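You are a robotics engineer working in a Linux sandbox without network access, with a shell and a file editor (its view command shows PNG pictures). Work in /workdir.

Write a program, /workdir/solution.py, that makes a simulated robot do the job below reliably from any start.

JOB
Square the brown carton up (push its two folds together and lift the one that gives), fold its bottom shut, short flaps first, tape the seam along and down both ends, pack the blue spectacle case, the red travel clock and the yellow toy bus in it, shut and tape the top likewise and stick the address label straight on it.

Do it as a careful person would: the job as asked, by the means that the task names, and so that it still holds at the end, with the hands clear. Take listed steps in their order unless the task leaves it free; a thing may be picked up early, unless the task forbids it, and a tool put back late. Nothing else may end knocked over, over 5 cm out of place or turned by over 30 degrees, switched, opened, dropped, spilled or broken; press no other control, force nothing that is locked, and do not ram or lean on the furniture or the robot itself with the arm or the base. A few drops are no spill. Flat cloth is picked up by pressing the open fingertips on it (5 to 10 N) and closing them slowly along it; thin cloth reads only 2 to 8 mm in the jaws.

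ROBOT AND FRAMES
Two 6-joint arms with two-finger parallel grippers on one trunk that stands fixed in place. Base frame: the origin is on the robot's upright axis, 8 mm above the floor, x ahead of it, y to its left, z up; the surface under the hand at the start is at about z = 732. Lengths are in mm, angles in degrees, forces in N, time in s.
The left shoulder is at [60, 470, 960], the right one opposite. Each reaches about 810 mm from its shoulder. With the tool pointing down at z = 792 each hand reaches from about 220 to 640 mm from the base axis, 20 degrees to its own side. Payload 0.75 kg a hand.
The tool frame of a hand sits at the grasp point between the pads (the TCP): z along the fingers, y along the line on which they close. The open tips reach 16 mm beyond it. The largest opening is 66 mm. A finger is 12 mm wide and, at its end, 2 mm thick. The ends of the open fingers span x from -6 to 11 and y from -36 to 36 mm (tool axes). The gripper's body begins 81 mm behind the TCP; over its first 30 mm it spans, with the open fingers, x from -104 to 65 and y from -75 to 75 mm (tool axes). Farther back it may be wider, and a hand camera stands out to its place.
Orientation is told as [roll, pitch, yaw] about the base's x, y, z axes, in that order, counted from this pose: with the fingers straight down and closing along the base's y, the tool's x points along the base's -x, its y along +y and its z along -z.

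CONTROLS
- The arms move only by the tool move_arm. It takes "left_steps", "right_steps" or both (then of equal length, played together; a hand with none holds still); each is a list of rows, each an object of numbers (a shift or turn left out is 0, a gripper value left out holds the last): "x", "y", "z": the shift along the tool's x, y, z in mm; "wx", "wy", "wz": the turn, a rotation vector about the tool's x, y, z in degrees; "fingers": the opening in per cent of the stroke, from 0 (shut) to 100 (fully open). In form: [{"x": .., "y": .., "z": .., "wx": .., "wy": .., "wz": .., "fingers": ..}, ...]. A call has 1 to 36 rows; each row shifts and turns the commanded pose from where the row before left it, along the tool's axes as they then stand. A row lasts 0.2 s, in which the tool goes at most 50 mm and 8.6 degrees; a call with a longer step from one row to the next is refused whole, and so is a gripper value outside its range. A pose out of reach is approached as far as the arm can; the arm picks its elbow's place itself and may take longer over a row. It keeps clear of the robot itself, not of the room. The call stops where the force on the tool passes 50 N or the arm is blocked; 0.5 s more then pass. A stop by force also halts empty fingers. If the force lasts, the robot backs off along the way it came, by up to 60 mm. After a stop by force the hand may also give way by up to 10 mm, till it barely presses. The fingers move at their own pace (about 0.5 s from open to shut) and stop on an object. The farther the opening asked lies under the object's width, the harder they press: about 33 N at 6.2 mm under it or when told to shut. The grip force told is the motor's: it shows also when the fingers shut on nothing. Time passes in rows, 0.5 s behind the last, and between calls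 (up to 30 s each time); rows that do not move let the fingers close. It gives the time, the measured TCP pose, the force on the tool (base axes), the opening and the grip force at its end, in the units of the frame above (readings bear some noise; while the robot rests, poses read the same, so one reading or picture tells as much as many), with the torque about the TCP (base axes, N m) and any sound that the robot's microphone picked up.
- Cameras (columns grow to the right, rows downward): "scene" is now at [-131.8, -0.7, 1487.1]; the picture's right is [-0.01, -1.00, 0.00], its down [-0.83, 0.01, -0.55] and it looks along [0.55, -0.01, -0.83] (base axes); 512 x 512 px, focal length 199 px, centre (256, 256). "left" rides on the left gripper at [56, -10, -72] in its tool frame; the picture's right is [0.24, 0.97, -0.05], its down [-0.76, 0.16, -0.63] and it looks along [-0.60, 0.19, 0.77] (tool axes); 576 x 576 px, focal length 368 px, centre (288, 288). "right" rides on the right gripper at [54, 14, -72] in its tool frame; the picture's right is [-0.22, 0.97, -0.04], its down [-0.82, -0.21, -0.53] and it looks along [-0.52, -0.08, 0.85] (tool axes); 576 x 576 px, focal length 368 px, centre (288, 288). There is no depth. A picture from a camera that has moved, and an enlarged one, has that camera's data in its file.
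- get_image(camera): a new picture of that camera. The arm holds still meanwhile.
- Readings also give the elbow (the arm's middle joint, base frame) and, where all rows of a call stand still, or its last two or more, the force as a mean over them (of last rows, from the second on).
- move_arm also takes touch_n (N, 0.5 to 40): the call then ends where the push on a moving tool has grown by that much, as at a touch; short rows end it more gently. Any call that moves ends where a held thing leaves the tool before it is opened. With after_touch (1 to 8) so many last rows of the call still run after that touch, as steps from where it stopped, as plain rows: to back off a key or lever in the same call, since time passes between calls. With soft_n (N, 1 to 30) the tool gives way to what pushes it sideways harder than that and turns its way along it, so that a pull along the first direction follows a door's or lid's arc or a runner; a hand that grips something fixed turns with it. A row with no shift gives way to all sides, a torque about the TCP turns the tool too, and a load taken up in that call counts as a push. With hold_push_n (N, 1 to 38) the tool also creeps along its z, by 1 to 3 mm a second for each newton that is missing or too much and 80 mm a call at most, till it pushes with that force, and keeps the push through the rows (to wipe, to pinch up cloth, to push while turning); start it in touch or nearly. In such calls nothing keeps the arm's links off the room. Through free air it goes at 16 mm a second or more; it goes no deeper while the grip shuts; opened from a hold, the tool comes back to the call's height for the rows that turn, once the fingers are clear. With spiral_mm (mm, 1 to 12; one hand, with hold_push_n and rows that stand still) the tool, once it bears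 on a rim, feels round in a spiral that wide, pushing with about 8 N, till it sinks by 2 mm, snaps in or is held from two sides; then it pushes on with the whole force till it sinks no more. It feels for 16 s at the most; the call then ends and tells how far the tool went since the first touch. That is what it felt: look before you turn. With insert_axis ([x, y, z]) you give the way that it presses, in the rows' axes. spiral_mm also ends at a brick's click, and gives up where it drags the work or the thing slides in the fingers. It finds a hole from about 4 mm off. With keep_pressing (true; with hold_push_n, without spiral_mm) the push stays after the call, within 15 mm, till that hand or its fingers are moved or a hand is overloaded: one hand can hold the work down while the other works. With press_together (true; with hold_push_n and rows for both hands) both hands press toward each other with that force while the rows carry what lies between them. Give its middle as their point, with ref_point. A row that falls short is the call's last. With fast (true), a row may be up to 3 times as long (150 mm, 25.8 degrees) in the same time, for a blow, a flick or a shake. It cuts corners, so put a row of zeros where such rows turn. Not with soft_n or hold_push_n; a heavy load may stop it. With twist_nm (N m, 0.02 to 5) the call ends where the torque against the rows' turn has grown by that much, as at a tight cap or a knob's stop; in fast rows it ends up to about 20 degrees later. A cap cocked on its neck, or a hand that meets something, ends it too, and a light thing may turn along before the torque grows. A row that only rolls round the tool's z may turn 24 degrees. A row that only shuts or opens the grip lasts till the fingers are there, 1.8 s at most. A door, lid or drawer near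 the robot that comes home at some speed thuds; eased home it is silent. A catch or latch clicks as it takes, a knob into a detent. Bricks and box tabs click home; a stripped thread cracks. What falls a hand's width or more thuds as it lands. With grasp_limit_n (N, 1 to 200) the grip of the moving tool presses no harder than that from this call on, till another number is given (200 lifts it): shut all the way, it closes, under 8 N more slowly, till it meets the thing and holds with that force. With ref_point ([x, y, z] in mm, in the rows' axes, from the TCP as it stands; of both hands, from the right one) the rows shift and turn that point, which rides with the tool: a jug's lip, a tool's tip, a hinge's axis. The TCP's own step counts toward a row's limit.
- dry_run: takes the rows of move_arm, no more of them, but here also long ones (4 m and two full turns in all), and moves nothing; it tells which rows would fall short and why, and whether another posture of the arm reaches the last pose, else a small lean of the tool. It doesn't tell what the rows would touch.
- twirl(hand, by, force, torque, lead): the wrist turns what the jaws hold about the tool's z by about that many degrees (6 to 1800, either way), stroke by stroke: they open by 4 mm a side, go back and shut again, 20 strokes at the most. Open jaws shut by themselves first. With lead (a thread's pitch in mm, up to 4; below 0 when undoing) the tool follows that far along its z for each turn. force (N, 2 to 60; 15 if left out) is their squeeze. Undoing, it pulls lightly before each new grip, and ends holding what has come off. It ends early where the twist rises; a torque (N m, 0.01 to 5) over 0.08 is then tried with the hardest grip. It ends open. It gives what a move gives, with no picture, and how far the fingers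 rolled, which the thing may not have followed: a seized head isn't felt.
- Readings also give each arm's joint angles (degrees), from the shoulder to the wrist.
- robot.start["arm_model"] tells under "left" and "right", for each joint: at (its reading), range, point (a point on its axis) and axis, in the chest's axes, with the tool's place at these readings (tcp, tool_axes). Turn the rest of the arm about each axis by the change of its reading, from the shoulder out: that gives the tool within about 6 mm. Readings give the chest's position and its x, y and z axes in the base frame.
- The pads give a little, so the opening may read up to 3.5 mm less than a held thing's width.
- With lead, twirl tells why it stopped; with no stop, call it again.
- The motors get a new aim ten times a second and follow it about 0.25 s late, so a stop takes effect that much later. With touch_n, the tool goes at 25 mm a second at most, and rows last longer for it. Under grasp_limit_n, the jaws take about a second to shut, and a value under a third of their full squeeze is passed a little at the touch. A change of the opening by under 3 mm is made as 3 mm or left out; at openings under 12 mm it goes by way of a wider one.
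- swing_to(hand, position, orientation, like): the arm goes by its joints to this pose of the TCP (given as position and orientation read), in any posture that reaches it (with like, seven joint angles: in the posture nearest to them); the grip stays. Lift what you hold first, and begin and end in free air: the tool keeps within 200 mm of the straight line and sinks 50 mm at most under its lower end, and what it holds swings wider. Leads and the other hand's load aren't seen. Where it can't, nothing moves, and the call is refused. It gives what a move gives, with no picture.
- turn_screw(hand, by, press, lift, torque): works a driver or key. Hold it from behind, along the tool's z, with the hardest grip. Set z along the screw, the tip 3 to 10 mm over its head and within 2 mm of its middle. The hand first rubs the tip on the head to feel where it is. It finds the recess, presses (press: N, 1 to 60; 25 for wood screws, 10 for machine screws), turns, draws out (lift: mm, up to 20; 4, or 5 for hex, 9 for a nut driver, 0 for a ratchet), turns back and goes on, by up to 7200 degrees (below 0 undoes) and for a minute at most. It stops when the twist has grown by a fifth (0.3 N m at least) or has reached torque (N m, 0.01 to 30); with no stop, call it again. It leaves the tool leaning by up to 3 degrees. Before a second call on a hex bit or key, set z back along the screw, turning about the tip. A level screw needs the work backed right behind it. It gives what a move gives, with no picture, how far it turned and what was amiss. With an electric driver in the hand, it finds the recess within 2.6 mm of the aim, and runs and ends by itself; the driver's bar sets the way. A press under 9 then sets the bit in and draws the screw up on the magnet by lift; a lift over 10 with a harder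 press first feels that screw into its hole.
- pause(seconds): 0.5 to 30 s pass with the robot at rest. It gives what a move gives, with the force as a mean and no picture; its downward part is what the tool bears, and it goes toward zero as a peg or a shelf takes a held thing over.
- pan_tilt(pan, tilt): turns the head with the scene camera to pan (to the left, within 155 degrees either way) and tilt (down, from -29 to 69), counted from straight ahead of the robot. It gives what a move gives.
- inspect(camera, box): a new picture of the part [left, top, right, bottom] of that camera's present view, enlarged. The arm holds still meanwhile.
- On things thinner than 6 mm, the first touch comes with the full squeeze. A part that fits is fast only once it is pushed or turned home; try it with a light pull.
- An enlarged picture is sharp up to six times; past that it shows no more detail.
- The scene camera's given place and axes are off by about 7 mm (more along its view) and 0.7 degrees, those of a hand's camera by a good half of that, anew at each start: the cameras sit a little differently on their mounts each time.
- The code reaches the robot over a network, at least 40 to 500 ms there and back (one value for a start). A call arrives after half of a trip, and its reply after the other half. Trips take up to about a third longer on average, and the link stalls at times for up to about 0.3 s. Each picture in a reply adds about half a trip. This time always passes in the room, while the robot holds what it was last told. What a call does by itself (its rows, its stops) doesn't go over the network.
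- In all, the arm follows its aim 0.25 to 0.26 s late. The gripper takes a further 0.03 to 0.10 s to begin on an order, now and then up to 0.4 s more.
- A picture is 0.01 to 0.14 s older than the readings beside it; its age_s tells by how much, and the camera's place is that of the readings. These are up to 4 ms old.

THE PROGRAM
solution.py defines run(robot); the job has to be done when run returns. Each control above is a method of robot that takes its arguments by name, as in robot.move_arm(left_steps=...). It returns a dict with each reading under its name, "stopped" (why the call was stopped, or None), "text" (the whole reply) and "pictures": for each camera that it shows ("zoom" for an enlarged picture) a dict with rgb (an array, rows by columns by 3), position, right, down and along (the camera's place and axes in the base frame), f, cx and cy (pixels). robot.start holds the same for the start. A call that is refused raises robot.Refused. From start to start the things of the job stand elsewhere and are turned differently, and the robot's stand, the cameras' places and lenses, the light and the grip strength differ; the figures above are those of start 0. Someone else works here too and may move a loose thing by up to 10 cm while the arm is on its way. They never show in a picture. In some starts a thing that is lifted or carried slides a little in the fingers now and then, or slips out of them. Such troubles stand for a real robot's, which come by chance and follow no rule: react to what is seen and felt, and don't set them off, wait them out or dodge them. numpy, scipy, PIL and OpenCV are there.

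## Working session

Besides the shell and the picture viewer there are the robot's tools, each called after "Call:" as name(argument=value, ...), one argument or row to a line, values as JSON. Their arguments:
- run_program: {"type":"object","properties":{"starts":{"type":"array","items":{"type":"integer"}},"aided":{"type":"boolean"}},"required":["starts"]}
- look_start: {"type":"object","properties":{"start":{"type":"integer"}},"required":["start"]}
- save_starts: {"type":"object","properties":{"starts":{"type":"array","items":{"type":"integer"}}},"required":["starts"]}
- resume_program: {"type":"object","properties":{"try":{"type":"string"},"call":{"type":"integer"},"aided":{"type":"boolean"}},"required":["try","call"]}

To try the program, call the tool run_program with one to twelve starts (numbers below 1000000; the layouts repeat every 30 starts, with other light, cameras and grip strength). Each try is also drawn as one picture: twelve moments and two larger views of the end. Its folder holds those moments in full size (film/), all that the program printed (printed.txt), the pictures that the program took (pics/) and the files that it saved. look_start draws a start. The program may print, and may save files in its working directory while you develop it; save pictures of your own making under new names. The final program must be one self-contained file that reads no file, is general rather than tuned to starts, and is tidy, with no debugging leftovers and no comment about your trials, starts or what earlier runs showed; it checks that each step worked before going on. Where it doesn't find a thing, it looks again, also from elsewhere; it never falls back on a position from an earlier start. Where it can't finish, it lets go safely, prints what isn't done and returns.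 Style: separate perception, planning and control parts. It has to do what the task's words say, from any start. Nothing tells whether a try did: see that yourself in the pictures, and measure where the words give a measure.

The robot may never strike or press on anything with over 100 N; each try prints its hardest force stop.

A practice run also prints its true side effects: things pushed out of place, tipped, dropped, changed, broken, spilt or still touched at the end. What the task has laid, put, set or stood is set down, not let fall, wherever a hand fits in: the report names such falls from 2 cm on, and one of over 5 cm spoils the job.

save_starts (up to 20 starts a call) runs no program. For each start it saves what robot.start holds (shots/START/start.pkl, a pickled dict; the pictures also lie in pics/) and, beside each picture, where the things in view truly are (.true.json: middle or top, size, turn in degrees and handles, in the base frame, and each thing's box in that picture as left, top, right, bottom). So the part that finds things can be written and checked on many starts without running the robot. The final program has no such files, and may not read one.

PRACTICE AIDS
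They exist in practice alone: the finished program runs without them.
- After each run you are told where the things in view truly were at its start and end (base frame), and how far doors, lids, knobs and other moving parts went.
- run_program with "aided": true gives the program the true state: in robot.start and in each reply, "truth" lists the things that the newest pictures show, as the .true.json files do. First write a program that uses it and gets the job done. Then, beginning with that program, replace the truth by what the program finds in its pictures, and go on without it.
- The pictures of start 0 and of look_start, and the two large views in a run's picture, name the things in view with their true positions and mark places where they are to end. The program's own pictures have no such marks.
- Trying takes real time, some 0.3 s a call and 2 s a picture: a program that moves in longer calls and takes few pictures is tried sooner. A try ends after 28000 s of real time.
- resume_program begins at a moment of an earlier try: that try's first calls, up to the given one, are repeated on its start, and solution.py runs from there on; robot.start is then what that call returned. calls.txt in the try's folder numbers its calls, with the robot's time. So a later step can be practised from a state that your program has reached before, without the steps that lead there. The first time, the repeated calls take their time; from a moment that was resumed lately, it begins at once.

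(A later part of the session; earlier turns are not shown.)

```bash
cd /workdir; cat src/n_hands.py; cat src/z_dev.py; cat tmp/x.py; cat dev/sub.py
```

```text
def persistent(step):
    """Make a step begin anew after a mishap, a few times over."""
    @functools.wraps(step)
    def attempts(worker, *arguments):
        for tries_left in range(11, -1, -1):
            try:
                return step(worker, *arguments)
            except Mishap as mishap:
                if not tries_left:
                    raise Trouble(str(mishap)) from None
                print(f'Once more, since {mishap}.')
                worker.back_off()
    return attempts


class Worker:
    """The skills that the steps of the job share: going about safely, and looking again."""

    HEAD = (-15, 53)

    def __init__(self, robot):
        self.rig = Rig(robot)
        self.arms = self.rig.arms
        self.scene = Scene(self.rig.calibration, self.rig.view)
        self.held, self.stood_back = {}, False

    def gap_to_other(self, side, pose, width):
        arm = self.arms[side]
        room = Room(side, self.arms[OTHER[side]].boxes(), arm.width if width is None else width, arm.load)
        return room.gaps(arm.inverse(pose)).min()

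    def travel(self, side, pose, width=None):
        """Take a hand through free air to a pose."""
        arm, scene = self.arms[side], self.scene
        if self.gap_to_other(side, pose, width) < 5 and not self.arms[OTHER[side]].push.any():
            self.park(OTHER[side])
        for _ in range(3):
            boxes = scene.boxes() + [scene.top()] + self.arms[OTHER[side]].boxes()
            boxes += [] if Carton in scene.taken else [scene.carton.box]
            path = Room(side, boxes, max(arm.width, width or 0), arm.load).route(arm.q, pose)
            arrived = self.rig.move(**{side: [Goal(step, width) for step in path]})
            self.check_hold(side)
            if arrived and (not arm.sure or norm(arm.shortfall) > 5):
                self.rig.swing(side, pose)
            if arrived and arm.sure:
                return
        raise Trouble(f'the {side} hand does not get to its place')

    def travel_both(self, goals):
        for side in sorted(goals, key=lambda side: -self.gap_to_other(side, *goals[side][:2])):
            self.travel(side, *goals[side][:2])

    def shift(self, shifts, width=None, **options):
        """Move hands straight by so much from where they are meant to be."""
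        return self.rig.move(**options, **{side: Goal(self.arms[side].aim.shifted(shift), width)
                                           for side, shift in shifts.items()})

    def set_down(self, side, pose, slide):
        """Lower a load till the table takes it over; it may have slid in the jaws by up to so many mm."""
        arm = self.arms[side]
        shortfall, force = np.clip(arm.shortfall[2], -3, 0), arm.force[2]
        for height in np.arange(slide, -5, -5):
            moved = self.rig.move(step=6, **{side: pose.shifted(height * UP)})
            if not moved or shortfall - arm.shortfall[2] > (3 if arm.force[2] > force + 3 else 7):
                break

    def withdraw(self, side, height):
        self.rig.move(step=15, **{side: raised(side, self.arms[side].aim, height)})

    def back_off(self):
        """Raise the hands that are at the carton."""
        box = self.scene.carton.box
        for side, arm in reversed(self.arms.items()):
            lowest = arm.pose.at(arm.load.contact)
            if box.distance(lowest) < 25:
                self.rig.move(step=10, **{side: Goal()})
                self.withdraw(side, box.corners()[:, 2].max() + 40 - lowest[2])

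    def park(self, *sides):
        for side in sides:
            if self.arms[side].pose.gap(PARKED[side])[0] > 20:
                self.travel(side, PARKED[side])

    def from_elsewhere(self, look, free_hands=()):
        """Repeat a look till it finds something: with the hands out of the way, then with the head turned."""
        found = look()
        self.stood_back = not found
        if not found:
            self.park(*free_hands)
            found = look()
        if not found:
            for pan in (14, -14):
                self.rig.turn_head(self.HEAD[0] + pan, self.HEAD[1])
                found = found or look()
            self.rig.turn_head(*self.HEAD)
        return found

    def peek_for(self, side, kind):
        """Look for a thing with a hand's camera: where it was, and along the robot's own front."""
        scene = self.scene
        spots = [thing.middle for thing in scene.lying([kind])]
        for spot in spots + [vec(210, SIDES[side] * y, scene.table) for y in (350, 150, -50)]:
            plan = plan_peek(scene, side, spot)
            if plan:
                self.travel(side, plan.option[0], WIDEST)
                if scene.find_in(self.rig.hand_view(side), kind, spot, 160):
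                    return scene.things[kind]
        raise Trouble(f'the {kind.name} is nowhere to be seen')

    def find(self, kind):
        side = 'right' if kind is GUN else 'left'
        self.park(side)
        thing = self.from_elsewhere(lambda: self.scene.look_for(kind), SIDES)
        return thing or self.peek_for(side, kind)

    def find_carton(self, guess, free_hands=SIDES, **latitude):
        self.scene.carton = guess
        carton = self.from_elsewhere(lambda: self.scene.look_at_carton(guess, **latitude), free_hands)
        if not carton:
            raise Trouble('the carton is not to be seen in the shape that it should have')
        return carton

    def check_unmoved(self, seen, planned):
        """Make sure that the last look left both a thing and the hands where they were expected."""
        moved, turned = seen.gap(planned)
        if moved > 10 or turned > 8 or self.stood_back:
            raise Mishap('a thing is not where it was')

    def survey(self):
        if not self.from_elsewhere(lambda: self.scene.survey() is None):
            raise Trouble(f'the {self.scene.survey() or "table"} is nowhere to be seen')
        for kind in ITEMS:
            if kind not in self.scene.things:
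                self.peek_for('left', kind)

    def drag(self, ways):
        """Slide something over the table under the shut fingers. Their push is kept even, or they would wedge."""
        def advance(share):
            moved = self.rig.move(**{side: Goal(way[1].toward(way[-2], share).shifted(rises[side] * UP), None, pushes[side])
                                     for side, way in ways.items()})
            for side, arm in arms.items():
                excess = arm.force[2] - DRAG_PUSH
                more = vec(*0.25 * (arm.shortfall - offsets[side])[:2], 0.3 * excess)
                pushes[side] = np.clip(pushes[side] + more, -12, 12)
                rises[side] = np.clip(rises[side] + 0.1 * excess, -12, 12)
            return moved

        self.travel_both({side: Goal(way[0], 0) for side, way in ways.items()})
        self.rig.move(step=8, **{side: way[1] for side, way in ways.items()})
        arms, pushes, rises = {side: self.arms[side] for side in ways}, dict.fromkeys(ways, -4 * UP), dict.fromkeys(ways, 0.0)
        offsets = {side: arm.shortfall for side, arm in arms.items()}
        for _ in range(10):
            if not advance(0) or all(abs(arm.force[2] - DRAG_PUSH) < 3.5 for arm in arms.values()):
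                break
        count = int(max(way[1].gap(way[-2])[0] for way in ways.values()) / 10) + 2
        for share in np.minimum(np.arange(1, count + 3) / count, 1):
            if not advance(share):
                break
        self.rig.move(step=10, **{side: [arm.pose.shifted(3 * UP), arm.pose.shifted(28 * UP)] for side, arm in arms.items()})

    def grasp(self, side, what, load, width):
        """Shut the jaws on a thing of about some width."""
        self.rig.grip(**{side: 0})
        self.held[side] = what, width
        self.scene.taken.add(what)
        self.check_hold(side)
        self.arms[side].load = load

    def check_hold(self, side):
        if side in self.held:
            arm, (what, width) = self.arms[side], self.held[side]
            if not 0.7 * width - 1.5 < arm.width < 1.15 * width + 2:
                self.scene.suppose_under(what, arm.pose.at(arm.load.centre))
                self.release(side, WIDEST)
                raise Mishap(f'the {side} hand has missed or lost what it was to hold')

    def release(self, side, width):
        self.arms[side].load = NO_LOAD
        self.scene.taken.discard(self.held.pop(side)[0])
        self.rig.move(rest=1, **{side: Goal()})
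        self.rig.grip(**{side: width})

    def straddle(self, side, kind, pose, width):
        """Bring the open fingers down on either side of a thing."""
        self.travel(side, from_above(pose)[0], width)
        if self.scene.is_gone(kind):
            raise Mishap(f'the {kind.name} is not where it was')
        if not self.rig.move(step=8, touch_n=15, **{side: pose}) or self.arms[side].shortfall[2] < -6:
            self.withdraw(side, 80)
            raise Mishap(f'a finger came down on the {kind.name}')

    def pick_up(self, thing, grasp):
        """Take an item in the left hand."""
        self.scene.things[thing.kind] = thing
        pose = thing.pose @ grasp
        self.straddle('left', thing.kind, pose, WIDEST)
        self.grasp('left', thing.kind, Load.held_by(pose, [thing.box], ITEM_WEIGHT), thing.size[1])
        self.shift({'left': 50 * UP}, step=12)
        self.check_hold('left')

    def put_down(self, thing, place, grasp):
        self.travel('left', (place @ grasp).shifted(30 * UP))
        self.set_down('left', place @ grasp, 9)
        self.release('left', WIDEST)
        self.scene.things[thing.kind] = thing._replace(pose=place)
        self.withdraw('left', 60)
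        self.find(thing.kind)

    def pull_nearer(self, thing):
        """Slide an item to where it can be picked up, or put aside another one that hinders this."""
        scene, plan = self.scene, plan_pull(self.scene, thing)
        if plan:
            moved, way = plan.option
            self.drag({'left': way})
            scene.things[thing.kind] = moved
            return
        for other in scene.lying(ITEMS):
            if plan_pull(scene.imagined(without=other.kind), thing) and plan_aside(scene, other):
                return self.put_aside(other.kind)
        raise Trouble(f'the {thing.kind.name} is out of reach')

    @persistent
    def put_aside(self, kind, site=None):
        """Bring an item to a free place on the left, within easy reach also once the carton is at a site."""
        thing = self.find(kind)
        plan = site and plan_aside(self.scene, thing, while_packing(self.scene, site)) or plan_aside(self.scene, thing)
        if not plan:
            self.pull_nearer(thing)
            raise Mishap(f'the {kind.name} had to be pulled nearer')
        grasp, place = plan.option
        self.pick_up(thing, grasp)
        self.put_down(thing, place, grasp)

    def clear_site(self, options, slacks):
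        """Choose among some places for the carton, and put aside the items that are in the way there."""
        for _ in range(5):
            place, in_the_way = choose_place(self.scene, options, slacks).needed
            in_the_way += hemmed_in(self.scene, place)
            log('site', f0([*place.base.p[:2], place.base.yaw]), *[k.name.split()[1] for k in in_the_way])
            if not in_the_way:
                return place
            self.put_aside(in_the_way[0], place)
        return best_of(options, least(functools.partial(slacks, boxes=self.scene.boxes()))).needed

    def show_fingers(self):
        """Show the fingertips to the head's camera in several postures."""
        seen = dict.fromkeys(SIDES, 0)
        for pair in SHOWN:
            poses = {side: tip_pose(place[:3], tool_axes(*place[3:])) for side, place in zip(SIDES, pair)}
            poses = {side: pose for side, pose in poses.items()
                     if Room(side, self.scene.boxes()).gaps(self.arms[side].inverse(pose)).min() > 25}
            if len(poses) < 2 or min(seen.values()) >= 5:
                continue
            self.travel_both({side: Goal(pose, WIDEST) for side, pose in poses.items()})
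            left, right = (arm.tip for arm in self.arms.values())
            picture = self.rig.raw_view((left + right) / 2, norm(left - right) / 2 + 100)
            for side, arm in self.arms.items():
                seen[side] += self.rig.calibration.see_fingers(picture, side, arm.q_read, arm.width)
        if min(seen.values()) < 2:
            raise Trouble('the fingertips are not to be seen')
        self.rig.calibration.solve()

    def touch_table(self, side, near):
        arm, plan = self.arms[side], plan_touch(self.scene, side, near)
        if not plan:
            return
        pose, first = plan.option[0], 8 if self.rig.calibration.touches else 28
        self.travel(side, pose.shifted(75 * UP), 0)
        if self.rig.move(step=5, touch_n=15, **{side: pose.shifted(first * UP)}):
            for height in range(first - 4, -60, -4):
                before = arm.tip[2]
                self.rig.move(**{side: pose.shifted(height * UP)})
                if before - arm.tip[2] < 1.5 and arm.shortfall[2] < -3.5:
                    self.rig.calibration.touch(side, arm.q_read)
                    break
        self.rig.move(**{side: pose.shifted(75 * UP)})

    def get_ready(self):
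        """Find the things, and bring camera, arms and table into one frame."""
        for side in SIDES:
            self.rig.swing(side, PARKED[side])
        self.rig.turn_head(*self.HEAD)
        self.survey()
        self.show_fingers()
        for side, places in (('right', ((380, -40), (330, -480))), ('left', ((330, 260), (340, 0)))):
            for near in places:
                self.touch_table(side, near)
            self.park(side)
        if not self.rig.calibration.touches:
            raise Trouble('the table is not to be felt')
        self.survey()




# ------------------------------------------------------------------ development harness
import pickle, json, base64, time, sys, zlib
from PIL import Image
LOG=open('log.txt','w',buffering=1)
def f1(v): return np.round(np.asarray(v, float), 1).tolist()
def f0(v): return np.round(np.asarray(v, float)).astype(int).tolist()
_print=print
def log(*a): _print(*a,file=LOG)
def print(*a): log('PRINT',*a); _print(*a)
def plain(o):
    return pickle.dumps(o)
class Spy:
    def __init__(s,robot,n=0):
        s.r=robot; s.n=n; s.start=robot.start; s.Refused=robot.Refused; s.T={}; s.t=robot.start.get('clock',0); s.fresh={}
    def __getattr__(s,name):
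        def call(**k):
            try: r=getattr(s.r,name)(**k)
            except s.Refused as e:
                s.n+=1; log(f'#{s.n} REFUSED',name,e); raise
            s.n+=1; s.t=r.get('clock',s.t)
            t=r.get('truth') or []
            if r.get('pictures'):
                s.fresh={x['name']:x for x in (t['things'] if isinstance(t,dict) else t)}; s.T.update(s.fresh)
            extra=[l for l in r['text'].split('\n') if 'reach' in l or 'heard' in l]
            if r['stopped'] or extra: log(f'#{s.n} !!',name,(r['stopped'] or '')[:150],[e[:170] for e in extra])
            return r
        return call
def short(n): return ''.join(w[0] for w in n.split()[2:])
def truth_line(T):
    c=T.get('brown carton',{})
    return ' '.join(f"{short(n)}={t['now']:.0f}" for n,t in sorted(T.items()) if 'now' in t and abs(t['now'])>1.5)+f" {c.get('centre','')} {c.get('yaw','')} {c.get('tilt','')}"
def save_pic(rig,p,tag):
    name=f'p{rig.robot.n:03d}_{tag}'
    Image.fromarray(p.rgb).save(name+'.png')
    pickle.dump(dict(cam=tuple(p.camera),f=p.focal,c=p.centre,hidden=np.packbits(p.hidden) if getattr(p,'hidden',None) is not None else None,truth=rig.robot.fresh,table=rig.calibration.table,errors=rig.calibration.errors,
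        arms={h:(a.q_read,a.width) for h,a in rig.arms.items()}),open(name+'.pkl','wb'))
_raw,_view,_move=Rig.raw_view,Rig.view,Rig.move
def _raw2(s,*a):
    p=_raw(s,*a)
    if sys._getframe(1).f_code.co_name!='view': save_pic(s,p,'raw')
    return p
def _view2(s,*a):
    dump(JOB,s.robot.n)
    p=_view(s,*a); f=sys._getframe(1); tag=f.f_code.co_name.strip('<>_'); save_pic(s,p,tag); log(f'#{s.robot.n} t={s.robot.t:.0f} view {tag}<{f.f_back.f_code.co_name}',truth_line(s.robot.fresh)); return p
def _move2(s,*a,**k):
    ok=_move(s,*a,**k); f=sys._getframe(1)
    if f.f_code.co_name in ('grip','shift'): f=f.f_back
    if f.f_code.co_name!='travel' or max(norm(x.shortfall) for h,x in s.arms.items() if h in k)>8:
        log(f'#{s.robot.n} {f.f_code.co_name}',*[f"{h[0].upper()} {f0(x.tip)} sf{f0(x.shortfall)} F{f0(x.force)} w{x.width:.0f}".replace(', ',',') for h,x in s.arms.items() if h in k])
    return ok
_hv=Rig.hand_view
def _hv2(s,side):
    dump(JOB,s.robot.n); p=_hv(s,side); save_pic(s,p,'hand'); log(f'#{s.robot.n} hand view'); return p
Rig.hand_view=_hv2
_view2.__name__='view'
Rig.raw_view,Rig.view,Rig.move=_raw2,_view2,_move2

class _P(pickle.Pickler):
    def persistent_id(s,o):
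        if isinstance(o,Spy): return 'robot'
        if isinstance(o,Kind) or (isinstance(o,type) and globals().get(o.__name__) is o): return next(k for k,v in globals().items() if v is o)
class _U(pickle.Unpickler):
    def persistent_load(s,k): return s.spy if k=='robot' else globals()[k]
def dump(job,name):
    job.rig.wide_view.rgb=job.rig.wide_view.rgb[:,:1]*0
    with open(f'cp_{name}.pkl','wb') as f: _P(f).dump((job.rig.robot.n,job.__dict__))
def checkpoint(job,name):
    dump(job,name)
    log(f'== {name} done #{job.rig.robot.n} t={job.rig.robot.t:.0f}')
_look=Scene.look_at_carton; _quality=Edges.quality
def _quality2(s,l):
    r=_quality(s,l); s.last=r; Edges.last=r; return r
def _look2(s,*a,**k):
    c=_look(s,*a,**k); pickle.dump([[tuple(x.base),*x[1:]] for x in (a[0],c or a[0])]+[{n:v for n,v in k.items() if n!='shapes'}],open(f'p{s.view.__self__.robot.n:03d}.fit','wb'))
    log('  carton q=%.2f len=%.0f'%Edges.last,*((f0(c.panels()[0].corners().mean(0)),'yaw %.1f corner %.1f'%(c.base.yaw,c.corner),f0(c.flaps)) if c else ('NONE',))); return c
Scene.look_at_carton=_look2; Edges.quality=_quality2
def run(robot):
    import io, traceback
    global JOB
    spy=Spy(robot); job=JOB=Job(spy)
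    if STATE:
        loaded=[]
        for st in STATE:
            u=_U(io.BytesIO(zlib.decompress(base64.b64decode(st)))); u.spy=spy; loaded.append(u.load())
        spy.n,d=min(loaded,key=lambda x:sum(np.abs(x[1]['arms'][h].q_read-job.arms[h].q_read).sum()+np.abs(x[1]['arms'][h].force-job.arms[h].force).sum()*.01 for h in SIDES)); job.__dict__.update(d); log('resumed at',spy.n)
        for a in job.arms.values(): a.__dict__.setdefault('opening',a.width)
        job.scene.__dict__.setdefault('gun_droops',False)
    for name in DEV_STEPS:
        try: (getattr(job,name) if hasattr(job,name) else lambda: globals()[name](job))()
        except Exception as e:
            log(traceback.format_exc()); print('FAILED',name,f'#{spy.n}',repr(e)[:150]); break
        checkpoint(job,name)
def PEEP(job):
    job.rig.view(job.scene.carton.middle+60*UP,260)
def trial(job):
    c=job.look_over(job.scene.carton)
    job.carry(c._replace(base=upright(395,-90,job.scene.table,-44),lying=False))
def sub(f,a,b,n=1):
    import glob
    f=glob.glob('/workdir/src/'+f+'*')[0]; s=open(f).read(); assert s.count(a)>=1 and (n==0 or s.count(a)==n),(f,s.count(a),a); open(f,'w').write(s.replace(a,b))
def between(f,a,b,new):
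    import glob
    f=glob.glob('/workdir/src/'+f+'*')[0]; s=open(f).read(); i=s.index(a); j=s.index(b,i+1) if b else len(s); open(f,'w').write(s[:i]+new+s[j:])
```

```bash
cd /workdir; cat > tmp/e.py <<'EOF'
import sys; sys.path.insert(0,'/workdir/dev')
from sub import *
between('f_','@functools.lru_cache(maxsize=None)\ndef carton_outline','    points = points[np.argsort','''@functools.lru_cache(maxsize=None)
def carton_outline(*shape):
    """The points lie closest at the foot and at the label's height, where a corner could get between them."""
    carton = Carton(upright(0, 0, 0, 0), *shape)
    coarse, fine = (np.vstack([edge_points(solid, spacing) for solid in carton.solids()]) for spacing in (40, 6))
    foot = fine[fine[:, 2] < 5]
    points = np.vstack([foot, foot + 60 * (carton.corner > 45) * UP, coarse])
''')
sub('j_','scene.overhang.distance(points).min() / 40','scene.overhang.distance(points).min() / 25 - 0.3')
between('q_','            PEEP(self)\n            for _ in range(3)','        for height in range(15','''            self.squeeze([between[0].twisted(angle) for angle in (9, -9, 9, -9, 0)], SQUEEZE)
        self.squeeze(between[1:], SQUEEZE, step=10)
''')
sub('j_','''    return first @ upright(0, 32 * before, 32 * (not carton.lying), 0), last @ upright(0, 0, 32, 0)''',
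'''    height = 15 if carton.full else 32
    return first @ upright(0, height * before, height * (not carton.lying), 0), last @ upright(0, 0, height, 0)''')
sub('j_','for clearance in (18, 70, 110):','for clearance in (0 if carton.full else 18, 70, 110):')
sub('f_','''    def lines(self, picture, spacing=14):''','''    @property
    def full(self):
        return self.shut and self.under > 0

    def lines(self, picture, spacing=14):''')
sub('j_','for lean in (56, 50, 62, 44):','for lean in (68, 62, 56, 50, 44):')
sub('q_','max(carton.flaps[[FRONT, BACK]]) < 28 and planner','max(carton.flaps[[FRONT, BACK]]) < 38 and planner')
EOF
python3 tmp/e.py; cat src/h_plan.py; cat dev/sim.py | head -120
```

```text
# ======================================================================================
# Planning: room for an arm
# ======================================================================================

def around(*ranges):
    """All combinations of some values, each range given with its best value first; the best come first."""
    ranks = grid(*[np.arange(len(values)) for values in ranges])
    order = np.argsort(((ranks / np.maximum(ranks.max(0), 2)) ** 2).sum(1), kind='stable')
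    return [tuple(values[k] for values, k in zip(ranges, rank)) for rank in ranks[order]]


def either_way(reach, step):
    return sorted(steps(reach, step), key=abs)


class Choice(namedtuple('Choice', 'option slack')):
    """An option with its slack: 1 or more is ample, at 0 or less it will not do and the choice is false."""

    def __bool__(self):
        return bool(self.slack > 0)

    @property
    def needed(self):
        """The option, where the job cannot go on without one."""
        if not self:
            raise Cramped('there is no room for the hands')
        return self.option


def best_of(options, slack):
    """The first option with ample slack. The more fair ones have been seen, the less will do."""
    best, fair = Choice(None, 0.0), 0
    for option in options:
        choice = Choice(option, slack(option))
        best = max(best, choice, key=lambda each: each.slack)
        if best.slack * (1 + fair / 4) >= 1:
            break
        fair += bool(choice)
    return best


def least(slacks):
    """Make one slack of those that a generator yields, ending at the first that will not do."""
    def slack(option):
        lowest = 1.0
        for value in slacks(option):
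            lowest = min(lowest, float(value))
            if lowest <= 0:
                break
        return lowest
    return slack


class Room:
    """What one arm, with its hand and its load, has to keep clear of."""

    def __init__(self, side, boxes, width=WIDEST, load=NO_LOAD):
        self.arm, self.blocks = Kinematics(side), Blocks(boxes)
        self.hand = np.vstack([hand_points(round(width))] + [edge_points(box.corners(), 35) for box in load.boxes])

    def gaps(self, q):
        tool, joints, _ = self.arm.chain(q)
        ends = link_box(joints[2], joints[3], 32).corners()
        forearm = np.linspace(ends[::2], ends[1::2], 8).reshape(-1, 3)
        return self.blocks.gaps(np.vstack([tool.at(self.hand), forearm]))

    def slack(self, way, gap=12.0):
        """1 or more where a way is well within reach and clear by the gap, 0 or less where it is not at all."""
        angles = [self.arm.inverse(goal.pose) for goal in as_goals(way)]
        slack = min(map(self.arm.margin, angles)) / 12
        if slack <= 0 or np.abs(np.diff(angles, axis=0)).max(initial=0) > 170:
            return 0.0
        return min(slack, min(self.gaps(q).min() for q in angles) / gap)

    def choose(self, options, gap=12.0):
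        """The best of some ways."""
        return best_of(options, lambda way: self.slack(way, gap))

    def _raised(self, q, shift):
        raised = self.arm.inverse(self.arm.forward(q).shifted(shift), q)
        raised[2] = max(raised[2], CRANK + 20)
        return raised if self.arm.margin(raised) > 0 and np.abs(raised - q).max() < 60 else vec(*raised[:3], *q[3:])

    def _detours(self, start, goal):
        yield []
        for lift in (50, 100, 170, 250):
            first, last = self._raised(start, lift * UP), self._raised(goal, lift * UP)
            yield from ([last], [first], [first, last])
        chance = np.random.default_rng(0)
        for _ in range(150):
            first, middle, last = (self._raised(q, chance.uniform((-spread, -spread, 0), (spread, spread, 2 * spread)))
                                   for q, spread in ((start, 60), ((start + goal) / 2, 170), (goal, 60)))
            yield [first, middle, last]

    def _spaced(self, corners):
        path = []
        for a, b in zip(corners, corners[1:]):
            poses = [self.arm.forward(q) for q in np.linspace(a, b, 5)]
            rows = max(np.max(np.divide(p.gap(n), (32, 6.4))) for p, n in zip(poses, poses[1:])) * 4
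            path += list(np.linspace(a, b, int(max(rows, np.abs(b - a).max() / 12)) + 2)[1:])
        return path

    def route(self, start, pose):
        """Poses that lead from some joint angles to a pose, giving all things a berth."""
        goal = self.arm.inverse(pose)
        ends = [(self.arm.forward(q).p, self.gaps(q)) for q in (start, goal)]

        def is_clear(q, slope, berth):
            here = self.arm.forward(q).p
            needed = np.min([gaps - 5 + slope * norm(here - end) for end, gaps in ends], 0)
            return (self.gaps(q) >= np.minimum(needed, berth)).all()

        for care in ((0.25, 30), (0, 30), (0, 14), (0, 3)):
            for detour in self._detours(start, goal):
                path = self._spaced([start, *detour, goal])
                if all(is_clear(q, *care) for q in path):
                    return [self.arm.forward(q) for q in path]
        raise Trouble(f'there is no free way for the {self.arm.side} hand')


def raised(side, pose, height):
    """A pose with the fingertips straight above another's, and the hand leaning as far as its reach asks."""
    arm, tip = Kinematics(side), pose.at(TIP) + height * UP
    outward = rot_z(heading(tip - arm.shoulder))
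    poses = [tip_pose(tip, outward @ rot_y(-lean) @ outward.T @ pose.R) for lean in range(0, 25, 3)]
    return best_of(poses, lambda each: arm.margin(arm.inverse(each)) / 6).option or poses[0]


def choose_ways(ways, boxes, width=WIDEST):
    """For each hand the best of the ways that ways(side) yields."""
    chosen, slack = {}, 1.0
    for side in SIDES:
        choice = Room(side, boxes, width).choose(ways(side))
        if not choice:
            return choice
        chosen[side], slack = choice.option, min(slack, choice.slack)
    return Choice(chosen, slack)


"""kinematic dry run on the true layouts: sim.py STEPS STARTS [-v]"""
import sys,time,traceback,types; sys.path.insert(0,'/workdir/dev')
import lib
from lib import *
DB=pickle.load(open('/workdir/dev/db.pkl','rb')); V='-v' in sys.argv
SAID=[]
lib.log=print if V else (lambda *a:SAID.append(' '.join(map(str,a))) if a[0] in os.environ.get('SAY','').split() else None); lib.truth_line=lambda T:''; lib.print=lib.log
Kinematics.lead=lambda s,*a:np.zeros(6)
class Fake:
    class Refused(Exception): pass
    def __init__(s,st):
        s.start=pickle.load(open(f'/workdir/shots/{st}/start.pkl','rb')); s.fresh={}; s.rows=0; s.notes=[]; s.z=DB[st]['z']
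        s.q={h:six(s.start[h+'_joint angles']) for h in SIDES}; s.p={h:Kinematics(h).forward(s.q[h]) for h in SIDES}; s.w=dict.fromkeys(SIDES,66.); s.start=s.rep()
    def rep(s):
        r=dict(s.start); r['pictures']=dict.fromkeys(('zoom','scene'),s.start['pictures']['scene']); r['stopped']=None; r['text']='heard: rip\nheard: snap'
        for h in SIDES:
            p=Kinematics(h).forward(s.q[h]); p=p.shifted(UP*max(0,s.z-p.at(TIP)[2]))
            r[h+'_position']=list(p.p); r[h+'_orientation']=list(Rotation.from_matrix(p.R@TOOL_DOWN).as_euler('xyz',degrees=True)); r[h+'_joint angles']=np.insert(s.q[h],2,0); r[h+'_gripper_width']=s.w[h]
        return r
    def where(s): return '>'.join(f.name for f in traceback.extract_stack() if '_all' in f.filename and f.name not in ('move','attempts'))
    def put(s,h,p,near,jump):
        K=Kinematics(h); q=K.inverse(p,near); s.p[h]=p
        if K.margin(q)<-3: s.notes.append(f'REACH {h} {s.where()}'); lib.log('reach',f0(q))
        elif jump and np.abs(q-s.q[h]).max()>35: s.notes.append(f'JUMP {h} {s.where()}')
        s.q[h]=q
    def swing_to(s,hand,position,orientation,like): s.put(hand,Pose(vec(*position),R_from_rpy(orientation)),six(like),False); return s.rep()
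    def move_arm(s,**k):
        n=max(len(k.get(h+'_steps',[])) for h in SIDES); s.rows+=n+4
        for i in range(n):
            hs=[h for h in SIDES if h+'_steps' in k]
            for h in hs:
                r=k[h+'_steps'][i]; s.put(h,s.p[h]@Pose(vec(*[r.get(a,0) for a in 'xyz']),from_rotvec([r.get('w'+a,0) for a in 'xyz'])),s.q[h],True)
                if 'fingers' in r: s.w[h]=r['fingers']*.66
            if s.job.scene.things and i%2==(n-1)%2:
                for h in hs:
                    o=Kinematics(OTHER[h]); qo=s.q[OTHER[h]]; g=Room(h,s.job.scene.fixtures()+hand_boxes(o.forward(qo))[:4]+o.links(qo),s.w[h]).gaps(s.q[h])
                    if g.min()<2 and not (g.argmin()==2 and 'take_label' in s.where()): s.notes.append(f"HIT {h} {'leaflet feeder label plate baseL baseR rail motor bracket camera upper fore'.split()[g.argmin()]} {s.where()}")
        return s.rep()
    def inspect(s,**k): return {'pictures':s.rep()['pictures']}
    get_image=inspect
    def __getattr__(s,n): return lambda **k:s.rep()
lib._move=Rig.move
for a in sys.argv[3:]:
    if a.endswith('.py'): exec(open(a).read(),vars(lib))
def make(st):
    job=Job(Fake(st)); job.rig.robot.job=job; d=DB[st]; sc=job.scene; z=d['z']
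    def survey():
        for n,v in d.items():
            if n.isupper(): k=getattr(lib,n); sc.things[k]=Thing(k,upright(v[0],v[1],z,v[2]),vec(v[3],v[3],v[4]),0)
        sc.carton=Carton.flat(upright(*d['carton'][:2],z,d['carton'][2]))
    def look(guess,**k): sc.carton=guess; return guess
    sc.survey=survey; sc.look_for=lambda k,*a,**kw:sc.things[k]; sc.look_at_carton=look
    c=job.rig.calibration; c.table=z; c.see_fingers=lambda *a:True; c.solve=lambda:None
    job.rig.turn_head(0,0); survey()
    exec(open('/workdir/dev/stubs.py').read(),{**vars(lib),'job':job,'sc':sc,'lib':lib})
    return job
def one(st):
    SAID.clear(); job=make(st); t=time.time(); names=sys.argv[1].split(','); out=''
    if ':' in names[0]:
        N=[n for n,_ in Job.STEPS]; lo,hi=names[0].split(':'); names=N[N.index(lo) if lo else 0:N.index(hi)+1 if hi else None]
    if names[0]!='get_ready': [job.rig.swing(h,PARKED[h]) for h in SIDES]
    for n in names:
        try: (getattr(job,n) if hasattr(job,n) else lambda:getattr(lib,n)(job))(); lib.log('==',n,f0(job.scene.carton.base.p[:2]),round(job.scene.carton.base.yaw))
        except Trouble as e: out=f'TROUBLE {e} @'+'>'.join(f.name for f in traceback.extract_tb(e.__traceback__)[1:] if f.name!='attempts'); break
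    c=job.scene.carton.base
    return f'{st} {time.time()-t:.0f}s sim{job.rig.robot.rows*.2:.0f} {f0([*c.p[:2],c.yaw])} {" ".join(SAID)} {out} '+'; '.join(dict.fromkeys(job.rig.robot.notes))
if __name__=='__main__':
    import multiprocessing as mp
    S=range(30) if sys.argv[2]=='all' else eval(sys.argv[2]+',')
    for r in (map(one,S) if V else mp.Pool(2).imap(one,S)): print(r,flush=True)
```

```bash
cd /workdir; python3 build.py : ; cat > tmp/lean.py <<'EOF'
_pf=plan_first_long_flap
def plan_first_long_flap(carton,boxes,holder):
    p=_pf(carton,boxes,holder)
    if p: log('lean',holder[0],round(float(np.degrees(np.arccos(-p.option[holder][0].pose.R[2,2])))),round(p.slack,2))
    else: log('lean','NONE')
    return p
EOF
cd dev; export OMP_NUM_THREADS=1; time SAY="lean" timeout 570 python3 sim.py : all ../tmp/lean.py 2>&1 | cut -c1-220
```

```text
0 8s sim955 [395, -90, -44] lean r 68 1.0 lean r 68 1.0 lean r 68 1.0  
1 16s sim1082 [350, -150, -44] lean r 68 1.0 lean r 68 1.0 lean r 68 1.0  
2 14s sim1032 [410, -130, -44] lean r 68 1.0 lean r 68 1.0 lean r 68 1.0  
3 19s sim1068 [365, -170, -44] lean r 68 1.0 lean r 68 1.0 lean r 68 1.0  
4 11s sim1030 [395, -90, -44] lean r 68 1.0 lean r 68 1.0 lean r 68 1.0  HIT left feeder square_up>make_room>slide_flat_carton>drag>advance; HIT left label square_up>make_room>slide_flat_carton>drag>advance
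5 20s sim1038 [350, -150, -39] lean r 68 0.92 lean r 68 0.92 lean r 68 0.92  HIT left plate stick_label>lay_label>take_label>settle>bring_to_site>carry>squeeze
6 10s sim947 [425, -90, -44] lean r 68 1.0 lean r 68 1.0 lean r 68 1.0  REACH right turn_over>bring_to_site>carry>squeeze
7 9s sim952 [395, -90, -44] lean r 68 1.0 lean r 68 1.0 lean r 68 1.0  
8 12s sim957 [425, -90, -44] lean r 68 0.99 lean r 68 0.99 lean r 68 0.99  
9 37s sim1132 [335, -230, -44] lean r 68 1.0 lean r 68 1.0 lean r 68 1.0  HIT left plate stick_label>lay_label>take_label>settle>bring_to_site>carry>squeeze
10 11s sim1011 [395, -90, -44] lean r 68 1.0 lean r 68 1.0 lean r 68 1.0  
11 14s sim1079 [350, -110, -49] lean r 68 1.0 lean r 68 1.0 lean r 68 1.0  
12 8s sim966 [395, -90, -44] lean r 68 1.0 lean r 68 1.0 lean r 68 1.0  
13 10s sim1014 [395, -90, -44] lean r 68 1.0 lean r 68 1.0 lean r 68 1.0  
14 8s sim975 [395, -90, -44] lean r 68 1.0 lean r 68 1.0 lean r 68 1.0  
15 34s sim1103 [320, -150, -44] lean r 68 1.0 lean r 68 1.0 lean r 68 1.0  HIT left plate stick_label>lay_label>take_label>settle>bring_to_site>carry>squeeze
16 16s sim1109 [395, -90, -44] lean r 68 1.0 lean r 68 1.0 lean r 68 1.0  
17 12s sim1050 [395, -130, -44] lean r 68 1.0 lean r 68 1.0 lean r 68 1.0  
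18 23s sim1192 [415, -230, -44] lean r 68 1.0 lean r 68 1.0 lean r 68 1.0  
19 11s sim1023 [395, -90, -44] lean r 68 1.0 lean r 68 1.0 lean r 68 1.0  
20 19s sim1023 [425, -90, -44] lean r 68 0.73 lean r 68 0.73 lean r 68 0.73  REACH right turn_over>bring_to_site>carry>squeeze
21 13s sim1112 [350, -130, -49] lean r 68 1.0 lean r 68 1.0 lean r 68 1.0  
22 11s sim1082 [395, -90, -44] lean r 68 1.0 lean r 68 1.0 lean r 68 1.0  HIT left plate pack>pack_item>put_aside>pull_nearer>drag>advance
23 11s sim1017 [395, -90, -44] lean r 68 1.0 lean r 68 1.0 lean r 68 1.0  
24 15s sim1044 [425, -90, -44] lean r 68 0.79 lean r 68 0.79 lean r 68 0.79  
25 9s sim987 [395, -90, -44] lean r 68 1.0 lean r 68 1.0 lean r 68 1.0  
26 14s sim1049 [365, -110, -39] lean r 68 1.0 lean r 68 1.0 lean r 68 1.0  
27 9s sim996 [395, -90, -44] lean r 68 1.0 lean r 68 1.0 lean r 68 1.0  
28 9s sim990 [395, -90, -44] lean r 68 1.0 lean r 68 1.0 lean r 68 1.0  
29 11s sim1048 [395, -90, -44] lean r 68 1.0 lean r 68 1.0 lean r 68 1.0  
real	3m36.191s
user	6m59.441s
sys	0m0.251s
```

```bash
cd /workdir; cat > tmp/e.py <<'EOF'
import sys; sys.path.insert(0,'/workdir/dev')
from sub import *
between('j_','def plan_squeeze','    chosen, slack = {}, 1.0','''def plan_squeeze(frames, boxes, twists=()):
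    """The holds at some frames, for hands that come down to the first, twist at the next and rise from the last."""
    def way(side, axes):
        holds = [Squeeze(frame, {side: axes}) for frame in frames]
        coming, going = ([hold.raised(height).goal(side, off=18) for height in (50, 0)] for hold in (holds[0], holds[-1]))
        if len(holds) == 1:
            return coming + [holds[0].goal(side)]
        holds = holds[:2] + [holds[1].twisted(angle) for angle in twists] + holds[2:-1] + [holds[-1].raised(-6)]
        return coming + [hold.goal(side) for hold in holds] + going[::-1]

''')
sub('j_','return plan_squeeze([ends[0], *between, ends[1]], boxes)','return plan_squeeze([ends[0], *between, ends[1]], boxes, TWISTS * (carton.lying != site.lying))')
sub('j_','SQUEEZE = 14.0\n','SQUEEZE, TWISTS = 14.0, (9, -9)\n')
sub('q_','for angle in (9, -9, 9, -9, 0)]','for angle in (*TWISTS, *TWISTS, 0)]')
EOF
python3 tmp/e.py; python3 build.py : ; cd dev; export OMP_NUM_THREADS=1; time timeout 570 python3 sim.py : 5,6,9,15,20,1,18 2>&1 | cut -c1-220
```

```text
5 21s sim1038 [350, -150, -39]   HIT left plate stick_label>lay_label>take_label>settle>bring_to_site>carry>squeeze
6 10s sim945 [425, -90, -44]   
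9 36s sim1132 [335, -230, -44]   HIT left plate stick_label>lay_label>take_label>settle>bring_to_site>carry>squeeze
15 34s sim1103 [320, -150, -44]   HIT left plate stick_label>lay_label>take_label>settle>bring_to_site>carry>squeeze
20 18s sim1024 [425, -90, -44]   
1 16s sim1082 [350, -150, -44]   
18 23s sim1192 [415, -230, -44]   
real	1m27.854s
user	2m37.380s
sys	0m0.177s
```

```bash
cd /workdir; ls runs | tail -20; grep -n '!!' runs/112*start27/log.txt | grep -v heard | cut -c1-200 | head -40
```

```text
107_start29
108_start29
109_start20
110_start29
111_start1
112_start1
112_start10
112_start15
112_start17
112_start18
112_start20
112_start24
112_start25
112_start27
112_start29
112_start5
112_start8
113_start10
114_start5
115_start5
18:#43 !! move_arm stopped in row 1 (right hand): the force on the tool passed its limit at 58 N (the readings are from after the stop); the commanded pose is now the me []
20:#44 !! move_arm stopped in row 1 (right hand): the force on the tool passed its limit at 62 N (the readings are from after the stop); the commanded pose is now the me []
22:#45 !! move_arm stopped in row 1 (right hand): the force on the tool passed its limit at 62 N (the readings are from after the stop); the commanded pose is now the me []
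24:#46 !! move_arm stopped in row 1 (right hand): the force on the tool passed its limit at 71 N (the readings are from after the stop); the commanded pose is now the me []
26:#47 !! move_arm stopped in row 1 (right hand): the force on the tool passed its limit at 68 N (the readings are from after the stop); the commanded pose is now the me []
28:#48 !! move_arm stopped in row 1 (right hand): the force on the tool passed its limit at 75 N (the readings are from after the stop); the commanded pose is now the me []
30:#49 !! move_arm stopped in row 1 (right hand): the force on the tool passed its limit at 76 N (the readings are from after the stop); the commanded pose is now the me []
32:#50 !! move_arm stopped in row 1 (right hand): the force on the tool passed its limit at 74 N (the readings are from after the stop); the commanded pose is now the me []
34:#51 !! move_arm stopped in row 2 (right hand): the force on the tool passed its limit at 69 N (the readings are from after the stop); the commanded pose is now the me []
36:#52 !! move_arm stopped in row 2 (right hand): the force on the tool passed its limit at 75 N (the readings are from after the stop); the commanded pose is now the me []
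38:#53 !! move_arm stopped in row 2 (right hand): the force on the tool passed its limit at 73 N (the readings are from after the stop); the commanded pose is now the me []
40:#54 !! move_arm stopped in row 2 (right hand): the force on the tool passed its limit at 75 N (the readings are from after the stop); the commanded pose is now the me []
42:#55 !! move_arm stopped in row 2 (right hand): the force on the tool passed its limit at 74 N (the readings are from after the stop); the commanded pose is now the me []
```

```bash
cd /workdir; sed -n 1,75p runs/112_start27/log.txt | cut -c1-170; cat src/m_control.py; grep -n 'def plan_touch' -A16 src/i_plan_steps.py
```

```text
#6 t=8 view survey<<lambda> bw=178 [387.0, -181.0, 738.0] -86.0 0
#7 t=8 view genexpr<survey bw=178 [387.0, -181.0, 738.0] -86.0 0
#8 t=8 view genexpr<survey bw=178 [387.0, -181.0, 738.0] -86.0 0
#28 touch_table R [404,-39,764] sf[1,-1,2] F[0,0,0] w0
#29 touch_table R [405,-39,761] sf[0,-1,1] F[1,0,-1] w0
#30 touch_table R [404,-40,755] sf[1,0,3] F[0,0,1] w0
#31 touch_table R [404,-39,752] sf[1,-1,2] F[0,0,0] w0
#32 touch_table R [404,-39,748] sf[1,-1,2] F[0,1,1] w0
#33 touch_table R [405,-39,744] sf[0,-1,2] F[0,1,0] w0
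#34 touch_table R [404,-39,741] sf[1,-1,1] F[-1,0,1] w0
#35 touch_table R [404,-40,741] sf[1,0,-3] F[-4,-5,10] w0
#36 touch_table R [405,-40,740] sf[0,0,-6] F[-7,-8,14] w0
#37 touch_table R [405,-39,815] sf[0,-1,-2] F[0,1,-1] w0
#39 touch_table R [283,-455,748] sf[-3,0,0] F[1,0,2] w0
#40 touch_table R [283,-455,743] sf[-3,0,1] F[0,0,1] w0
#41 touch_table R [283,-455,740] sf[-3,0,0] F[-1,0,10] w0
#42 touch_table R [283,-455,739] sf[-3,0,-3] F[-9,-3,34] w0
#43 !! move_arm stopped in row 1 (right hand): the force on the tool passed its limit at 58 N (the readings are from after the stop); the commanded pose is now the me []
#43 touch_table R [282,-455,740] sf[0,0,0] F[-2,2,3] w1
#44 !! move_arm stopped in row 1 (right hand): the force on the tool passed its limit at 62 N (the readings are from after the stop); the commanded pose is now the me []
#44 touch_table R [282,-455,740] sf[0,0,0] F[0,2,7] w1
#45 !! move_arm stopped in row 1 (right hand): the force on the tool passed its limit at 62 N (the readings are from after the stop); the commanded pose is now the me []
#45 touch_table R [282,-455,740] sf[0,0,0] F[1,0,4] w0
#46 !! move_arm stopped in row 1 (right hand): the force on the tool passed its limit at 71 N (the readings are from after the stop); the commanded pose is now the me []
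#46 touch_table R [282,-455,740] sf[0,0,0] F[1,1,5] w0
#47 !! move_arm stopped in row 1 (right hand): the force on the tool passed its limit at 68 N (the readings are from after the stop); the commanded pose is now the me []
#47 touch_table R [282,-455,740] sf[0,0,0] F[0,1,5] w0
#48 !! move_arm stopped in row 1 (right hand): the force on the tool passed its limit at 75 N (the readings are from after the stop); the commanded pose is now the me []
#48 touch_table R [282,-455,740] sf[0,0,0] F[-1,-1,5] w0
#49 !! move_arm stopped in row 1 (right hand): the force on the tool passed its limit at 76 N (the readings are from after the stop); the commanded pose is now the me []
#49 touch_table R [284,-456,740] sf[0,0,0] F[0,0,5] w0
#50 !! move_arm stopped in row 1 (right hand): the force on the tool passed its limit at 74 N (the readings are from after the stop); the commanded pose is now the me []
#50 touch_table R [286,-456,740] sf[0,0,0] F[-1,0,5] w0
#51 !! move_arm stopped in row 2 (right hand): the force on the tool passed its limit at 69 N (the readings are from after the stop); the commanded pose is now the me []
#51 touch_table R [288,-457,740] sf[0,0,0] F[0,2,6] w0
#52 !! move_arm stopped in row 2 (right hand): the force on the tool passed its limit at 75 N (the readings are from after the stop); the commanded pose is now the me []
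#52 touch_table R [288,-457,740] sf[0,0,0] F[-1,1,6] w0
#53 !! move_arm stopped in row 2 (right hand): the force on the tool passed its limit at 73 N (the readings are from after the stop); the commanded pose is now the me []
#53 touch_table R [290,-458,740] sf[0,0,0] F[0,1,6] w0
#54 !! move_arm stopped in row 2 (right hand): the force on the tool passed its limit at 75 N (the readings are from after the stop); the commanded pose is now the me []
#54 touch_table R [290,-458,740] sf[0,0,0] F[0,1,6] w1
#55 !! move_arm stopped in row 2 (right hand): the force on the tool passed its limit at 74 N (the readings are from after the stop); the commanded pose is now the me []
#55 touch_table R [292,-458,740] sf[0,0,0] F[0,2,6] w0
#56 touch_table R [281,-455,821] sf[-1,0,-6] F[0,-1,-1] w0
#59 travel L [334,181,821] sf[-4,4,-6] F[-2,2,0] w0
#61 touch_table L [332,185,749] sf[-2,0,-1] F[1,-1,1] w0
#62 touch_table L [331,186,744] sf[-1,-1,0] F[0,0,1] w0
#63 touch_table L [331,186,740] sf[-1,-1,0] F[0,2,4] w0
#64 touch_table L [331,186,740] sf[-1,-1,-4] F[-3,4,12] w0
#65 touch_table L [331,185,814] sf[-1,0,1] F[-1,1,-1] w0
#67 touch_table L [290,24,747] sf[0,1,1] F[1,-1,-1] w0
#68 touch_table L [290,24,743] sf[0,1,1] F[0,-1,1] w0
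#69 touch_table L [289,25,740] sf[1,0,0] F[-1,3,7] w0
#70 touch_table L [289,25,740] sf[1,0,-4] F[-2,5,10] w0
#71 touch_table L [288,24,816] sf[2,1,-1] F[0,0,0] w0
#73 t=149 view survey<<lambda>  [387.0, -181.0, 738.0] -86.0 0
#74 t=149 view genexpr<survey  [387.0, -181.0, 738.0] -86.0 0
#75 t=149 view genexpr<survey  [387.0, -181.0, 738.0] -86.0 0
== get_ready done #75 t=149
#76 t=149 view look_at_carton<_look2  [387.0, -181.0, 738.0] -86.0 0
  carton q=0.38 len=3781 [382, -179, 742] yaw -86.0 corner 3.5 [0, 0, 0, 0]
#77 t=149 view look_at_carton<_look2  [387.0, -181.0, 738.0] -86.0 0
  carton q=0.38 len=3691 [384, -180, 742] yaw -85.7 corner 2.0 [0, 0, 0, 0]
room 0.91 [6, 16, 1] bus
#78 t=149 view look<look_for  [387.0, -181.0, 738.0] -86.0 0
fits [np.float64(1.17)]
found toy bus ([352, -11, 759], -134, np.float64(1.17))
#80 t=184 view is_gone<straddle bw=178 lw=2 [387.0, -181.0, 738.0] -86.0 0
there 0.5 276
#81 straddle L [350,-14,760] sf[3,3,0] F[1,1,1] w66
#82 grasp L [350,-14,759] sf[3,3,1] F[-1,-1,4] w34
#83 pick_up L [348,-15,812] sf[4,3,-2] F[0,-1,-2] w34
#86 set_down L [381,351,769] sf[-1,-1,-1] F[1,-1,1] w34
#87 set_down L [381,350,764] sf[-1,0,0] F[1,1,1] w34
#88 set_down L [381,350,760] sf[-1,0,-1] F[0,0,0] w34
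# ======================================================================================
# Control
# ======================================================================================

class Arm(Kinematics):
    """What is known of one arm: its readings, where it is meant to be, and the command that holds it there."""

    def __init__(self, side, calibration, reply):
        super().__init__(side)
        self.calibration, self.load = calibration, NO_LOAD
        self.read(reply)
        self.forget_command()
        self.opening = self.width

    def read(self, reply):
        turn = Rotation.from_euler('xyz', reply[self.side + '_orientation'], degrees=True).as_matrix()
        reading = Pose(vec(*reply[self.side + '_position']), turn @ TOOL_DOWN)
        self.q_read = self.inverse(reading, np.delete(reply[self.side + '_joint angles'], 2))
        self.width = reply[self.side + '_gripper_width']
        self.force = vec(*reply[self.side + '_force'])

    def forget_command(self):
        """After a stop the command is only roughly known, till the next swing sets it anew."""
        self.command, self.sure = self.forward(self.q_read), False
        self.q_aim, self.moving, self.push = self.q_read, np.zeros(6), NO_PUSH

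    @property
    def zeros(self):
        return self.calibration.joints(self.side)

    @property
    def q(self):
        return self.q_read + self.zeros

    @property
    def pose(self):
        return self.forward(self.q)

    @property
    def tip(self):
        return self.pose.at(TIP)

    @property
    def aim(self):
        return self.forward(self.q_aim + self.zeros)

    @property
    def shortfall(self):
        """The way from the fingertips to where they are meant to be."""
        return self.aim.at(TIP) - self.tip

    def solids(self):
        return hand_solids(self.pose, self.width) + [link.corners() for link in self.links(self.q)]

    def boxes(self):
        return hand_boxes(self.pose) + self.links(self.q) + self.load.placed(self.pose)

    def command_for(self, pose, push, moving):
        q = self.inverse(pose, self.q_aim) - self.zeros
        return self.forward(q + self.lead(q, moving, push, self.load))

    def next_row(self, pose, width, push):
        q = self.inverse(pose, self.q_aim) - self.zeros
        self.moving = np.clip(self.moving + (q - self.q_aim) / 0.15, -1, 1)
        command = self.command_for(pose, push, self.moving)
        step = self.command.inverse() @ command
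        shift, turn = step.p, to_rotvec(step.R)
        shift, turn = shift / max(1.0, norm(shift) / 49), turn / max(1.0, norm(turn) / 8.4)
        self.command, self.q_aim, self.push = self.command @ Pose(shift, from_rotvec(turn)), q, push
        row = dict(zip(('x', 'y', 'z', 'wx', 'wy', 'wz'), np.round((*shift, *turn), 4).tolist()))
        if width is not None:
            self.opening, row['fingers'] = width, float(np.clip(100 * width / WIDEST, 0, 100))
        return row


class Rig:
    """The robot's controls, with the sag and the friction of the soft joints allowed for."""

    def __init__(self, robot):
        self.robot = robot
        self.calibration = Calibration()
        self.arms = {side: Arm(side, self.calibration, robot.start) for side in SIDES}
        self.wide_view = None
        self.heard = []

    def _take(self, reply):
        for arm in self.arms.values():
            arm.read(reply)
        self.heard += re.findall(r'\w+', ' '.join(re.findall(r'heard: (.*)', reply['text'])))
        return reply

    def _rows(self, goals, step, turn):
        """Rows that take the hands through their goals side by side."""
        rows = {side: [] for side in goals}
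        for index in range(max(map(len, goals.values()))):
            legs, count = [], 1
            for side, own in goals.items():
                arm, goal = self.arms[side], own[min(index, len(own) - 1)]
                end = goal._replace(pose=goal.pose or arm.aim)
                legs.append((arm, Goal(arm.aim, arm.opening, arm.push), end))
                distance, angle = arm.command.gap(arm.command_for(end.pose, end.push, arm.moving))
                count = max(count, int(np.ceil(max(distance / step, angle / turn))))
            for share in np.arange(1, count + 1) / count:
                for arm, start, end in legs:
                    rows[arm.side].append(arm.next_row(*start.toward(end, share)))
        return rows

    def move(self, step=36.0, turn=7.0, rest=0, **orders):
        """Lead one hand or both (left=..., right=...) through poses or goals; False if that was stopped.

        Other orders are passed on to the robot."""
        goals = {side: as_goals(orders.pop(side)) for side in SIDES if side in orders}
        rows = {side: own + [{'x': 0.0}] * rest for side, own in self._rows(goals, step, turn).items()}
        for first in range(0, len(next(iter(rows.values()))), 36):
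            part = {side + '_steps': own[first:first + 36] for side, own in rows.items()}
            reply = self._take(self.robot.move_arm(**part, **orders))
            if reply['stopped']:
                for side in SIDES if 'measured one' in reply['stopped'] else goals:
                    self.arms[side].forget_command()
                return False
            for side in goals:
                self.arms[side].sure &= side + ' hand out of reach' not in reply['text'] and 'hold_push_n' not in orders
        return True

    def grip(self, **widths):
        """Set the jaws of one hand or both, with the arms at rest."""
        return self.move(rest=2, **{side: Goal(None, width, self.arms[side].push) for side, width in widths.items()})

    def swing(self, side, pose):
        """Go to a pose in free air by the robot's own means, which also sets the command anew."""
        arm = self.arms[side]
        q = arm.inverse(pose) - arm.zeros
        moving = np.clip(q - arm.q_read, -1, 1)
        command = arm.forward(q + arm.lead(q, moving, NO_PUSH, arm.load))
        orientation = Rotation.from_matrix(command.R @ TOOL_DOWN).as_euler('xyz', degrees=True)
        try:
            reply = self._take(self.robot.swing_to(hand=side, position=command.p.tolist(),
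                                                   orientation=orientation.tolist(), like=np.insert(q, 2, 0).tolist()))
        except self.robot.Refused:
            return False
        arm.forget_command()
        if not reply['stopped']:
            arm.command, arm.sure, arm.q_aim, arm.moving = command, True, q, moving
        return arm.sure

    def turn_head(self, pan, tilt):
        self._take(self.robot.pan_tilt(pan=pan, tilt=tilt))
        self._take(self.robot.pause(seconds=0.5))
        self.wide_view = Picture.from_reply(self.robot.get_image(camera='scene')['pictures']['scene'])

    def raw_view(self, point, reach):
        """An enlarged picture of what lies within some mm of a point, with the camera as it is told."""
        size = self.wide_view.rgb.shape[0]
        half = int(np.clip(reach * self.wide_view.scale(point), 30, size / 2))
        left, top = np.clip(self.wide_view.project(point).astype(int) - half, 0, size - 2 * half).tolist()
        reply = self.robot.inspect(camera='scene', box=[left, top, left + 2 * half, top + 2 * half])
        return Picture.from_reply(reply['pictures']['zoom'])

    def view(self, point, reach):
        """The same with the calibrated camera, and the mask of what the robot itself hides."""
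        picture = self.raw_view(point, reach).corrected(self.calibration.camera)
        solids = [solid for arm in self.arms.values() for solid in arm.solids()]
        picture.hidden = picture.cover(solids + TRUNK_SOLIDS, 1 + 4 * picture.scale(point))
        return picture

    def hand_view(self, side):
        """A picture from a hand's camera, likewise."""
        arm, picture = self.arms[side], Picture.from_reply(self.robot.get_image(camera=side)['pictures'][side])
        picture.camera = arm.pose @ arm.forward(arm.q_read).inverse() @ picture.camera
        picture.hidden = picture.cover(hand_solids(arm.pose, arm.width)[:2] + TRUNK_SOLIDS, 15)
        return picture


43:def plan_touch(scene, side, near):
44-    """A pose with the shut fingers on a free spot of the table."""
45-    places = scene.places(near, 200, 25)
46-    places = places[scene.edge_distance(places) > 50]
47-    room = Room(side, scene.boxes() + [scene.carton.box], 0)
48-    return room.choose(([tip_pose(place, tool_axes(-45 * SIDES[side], 5))]
49-                        for place in sorted(places, key=lambda place: norm(place[:2] - near))), 35)
50-
51-
52-def plan_peek(scene, side, spot):
53-    """A pose from which a hand's camera sees a spot on the table that is hidden from the head's."""
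54-    room = Room(side, scene.boxes() + [scene.carton.box, scene.top(-60)])
55-    axes = (tool_axes(-SIDES[side] * facing, lean) for facing, lean in around((105, 135, 75, 45), (-10, 5, -25)))
56-    return room.choose(([Pose(spot - each @ IN_SIGHT, each)] for each in axes), 30)
57-
58-
59-class FoldGrip(namedtuple('FoldGrip', 'side lean roll rise', defaults=[0.0])):
```

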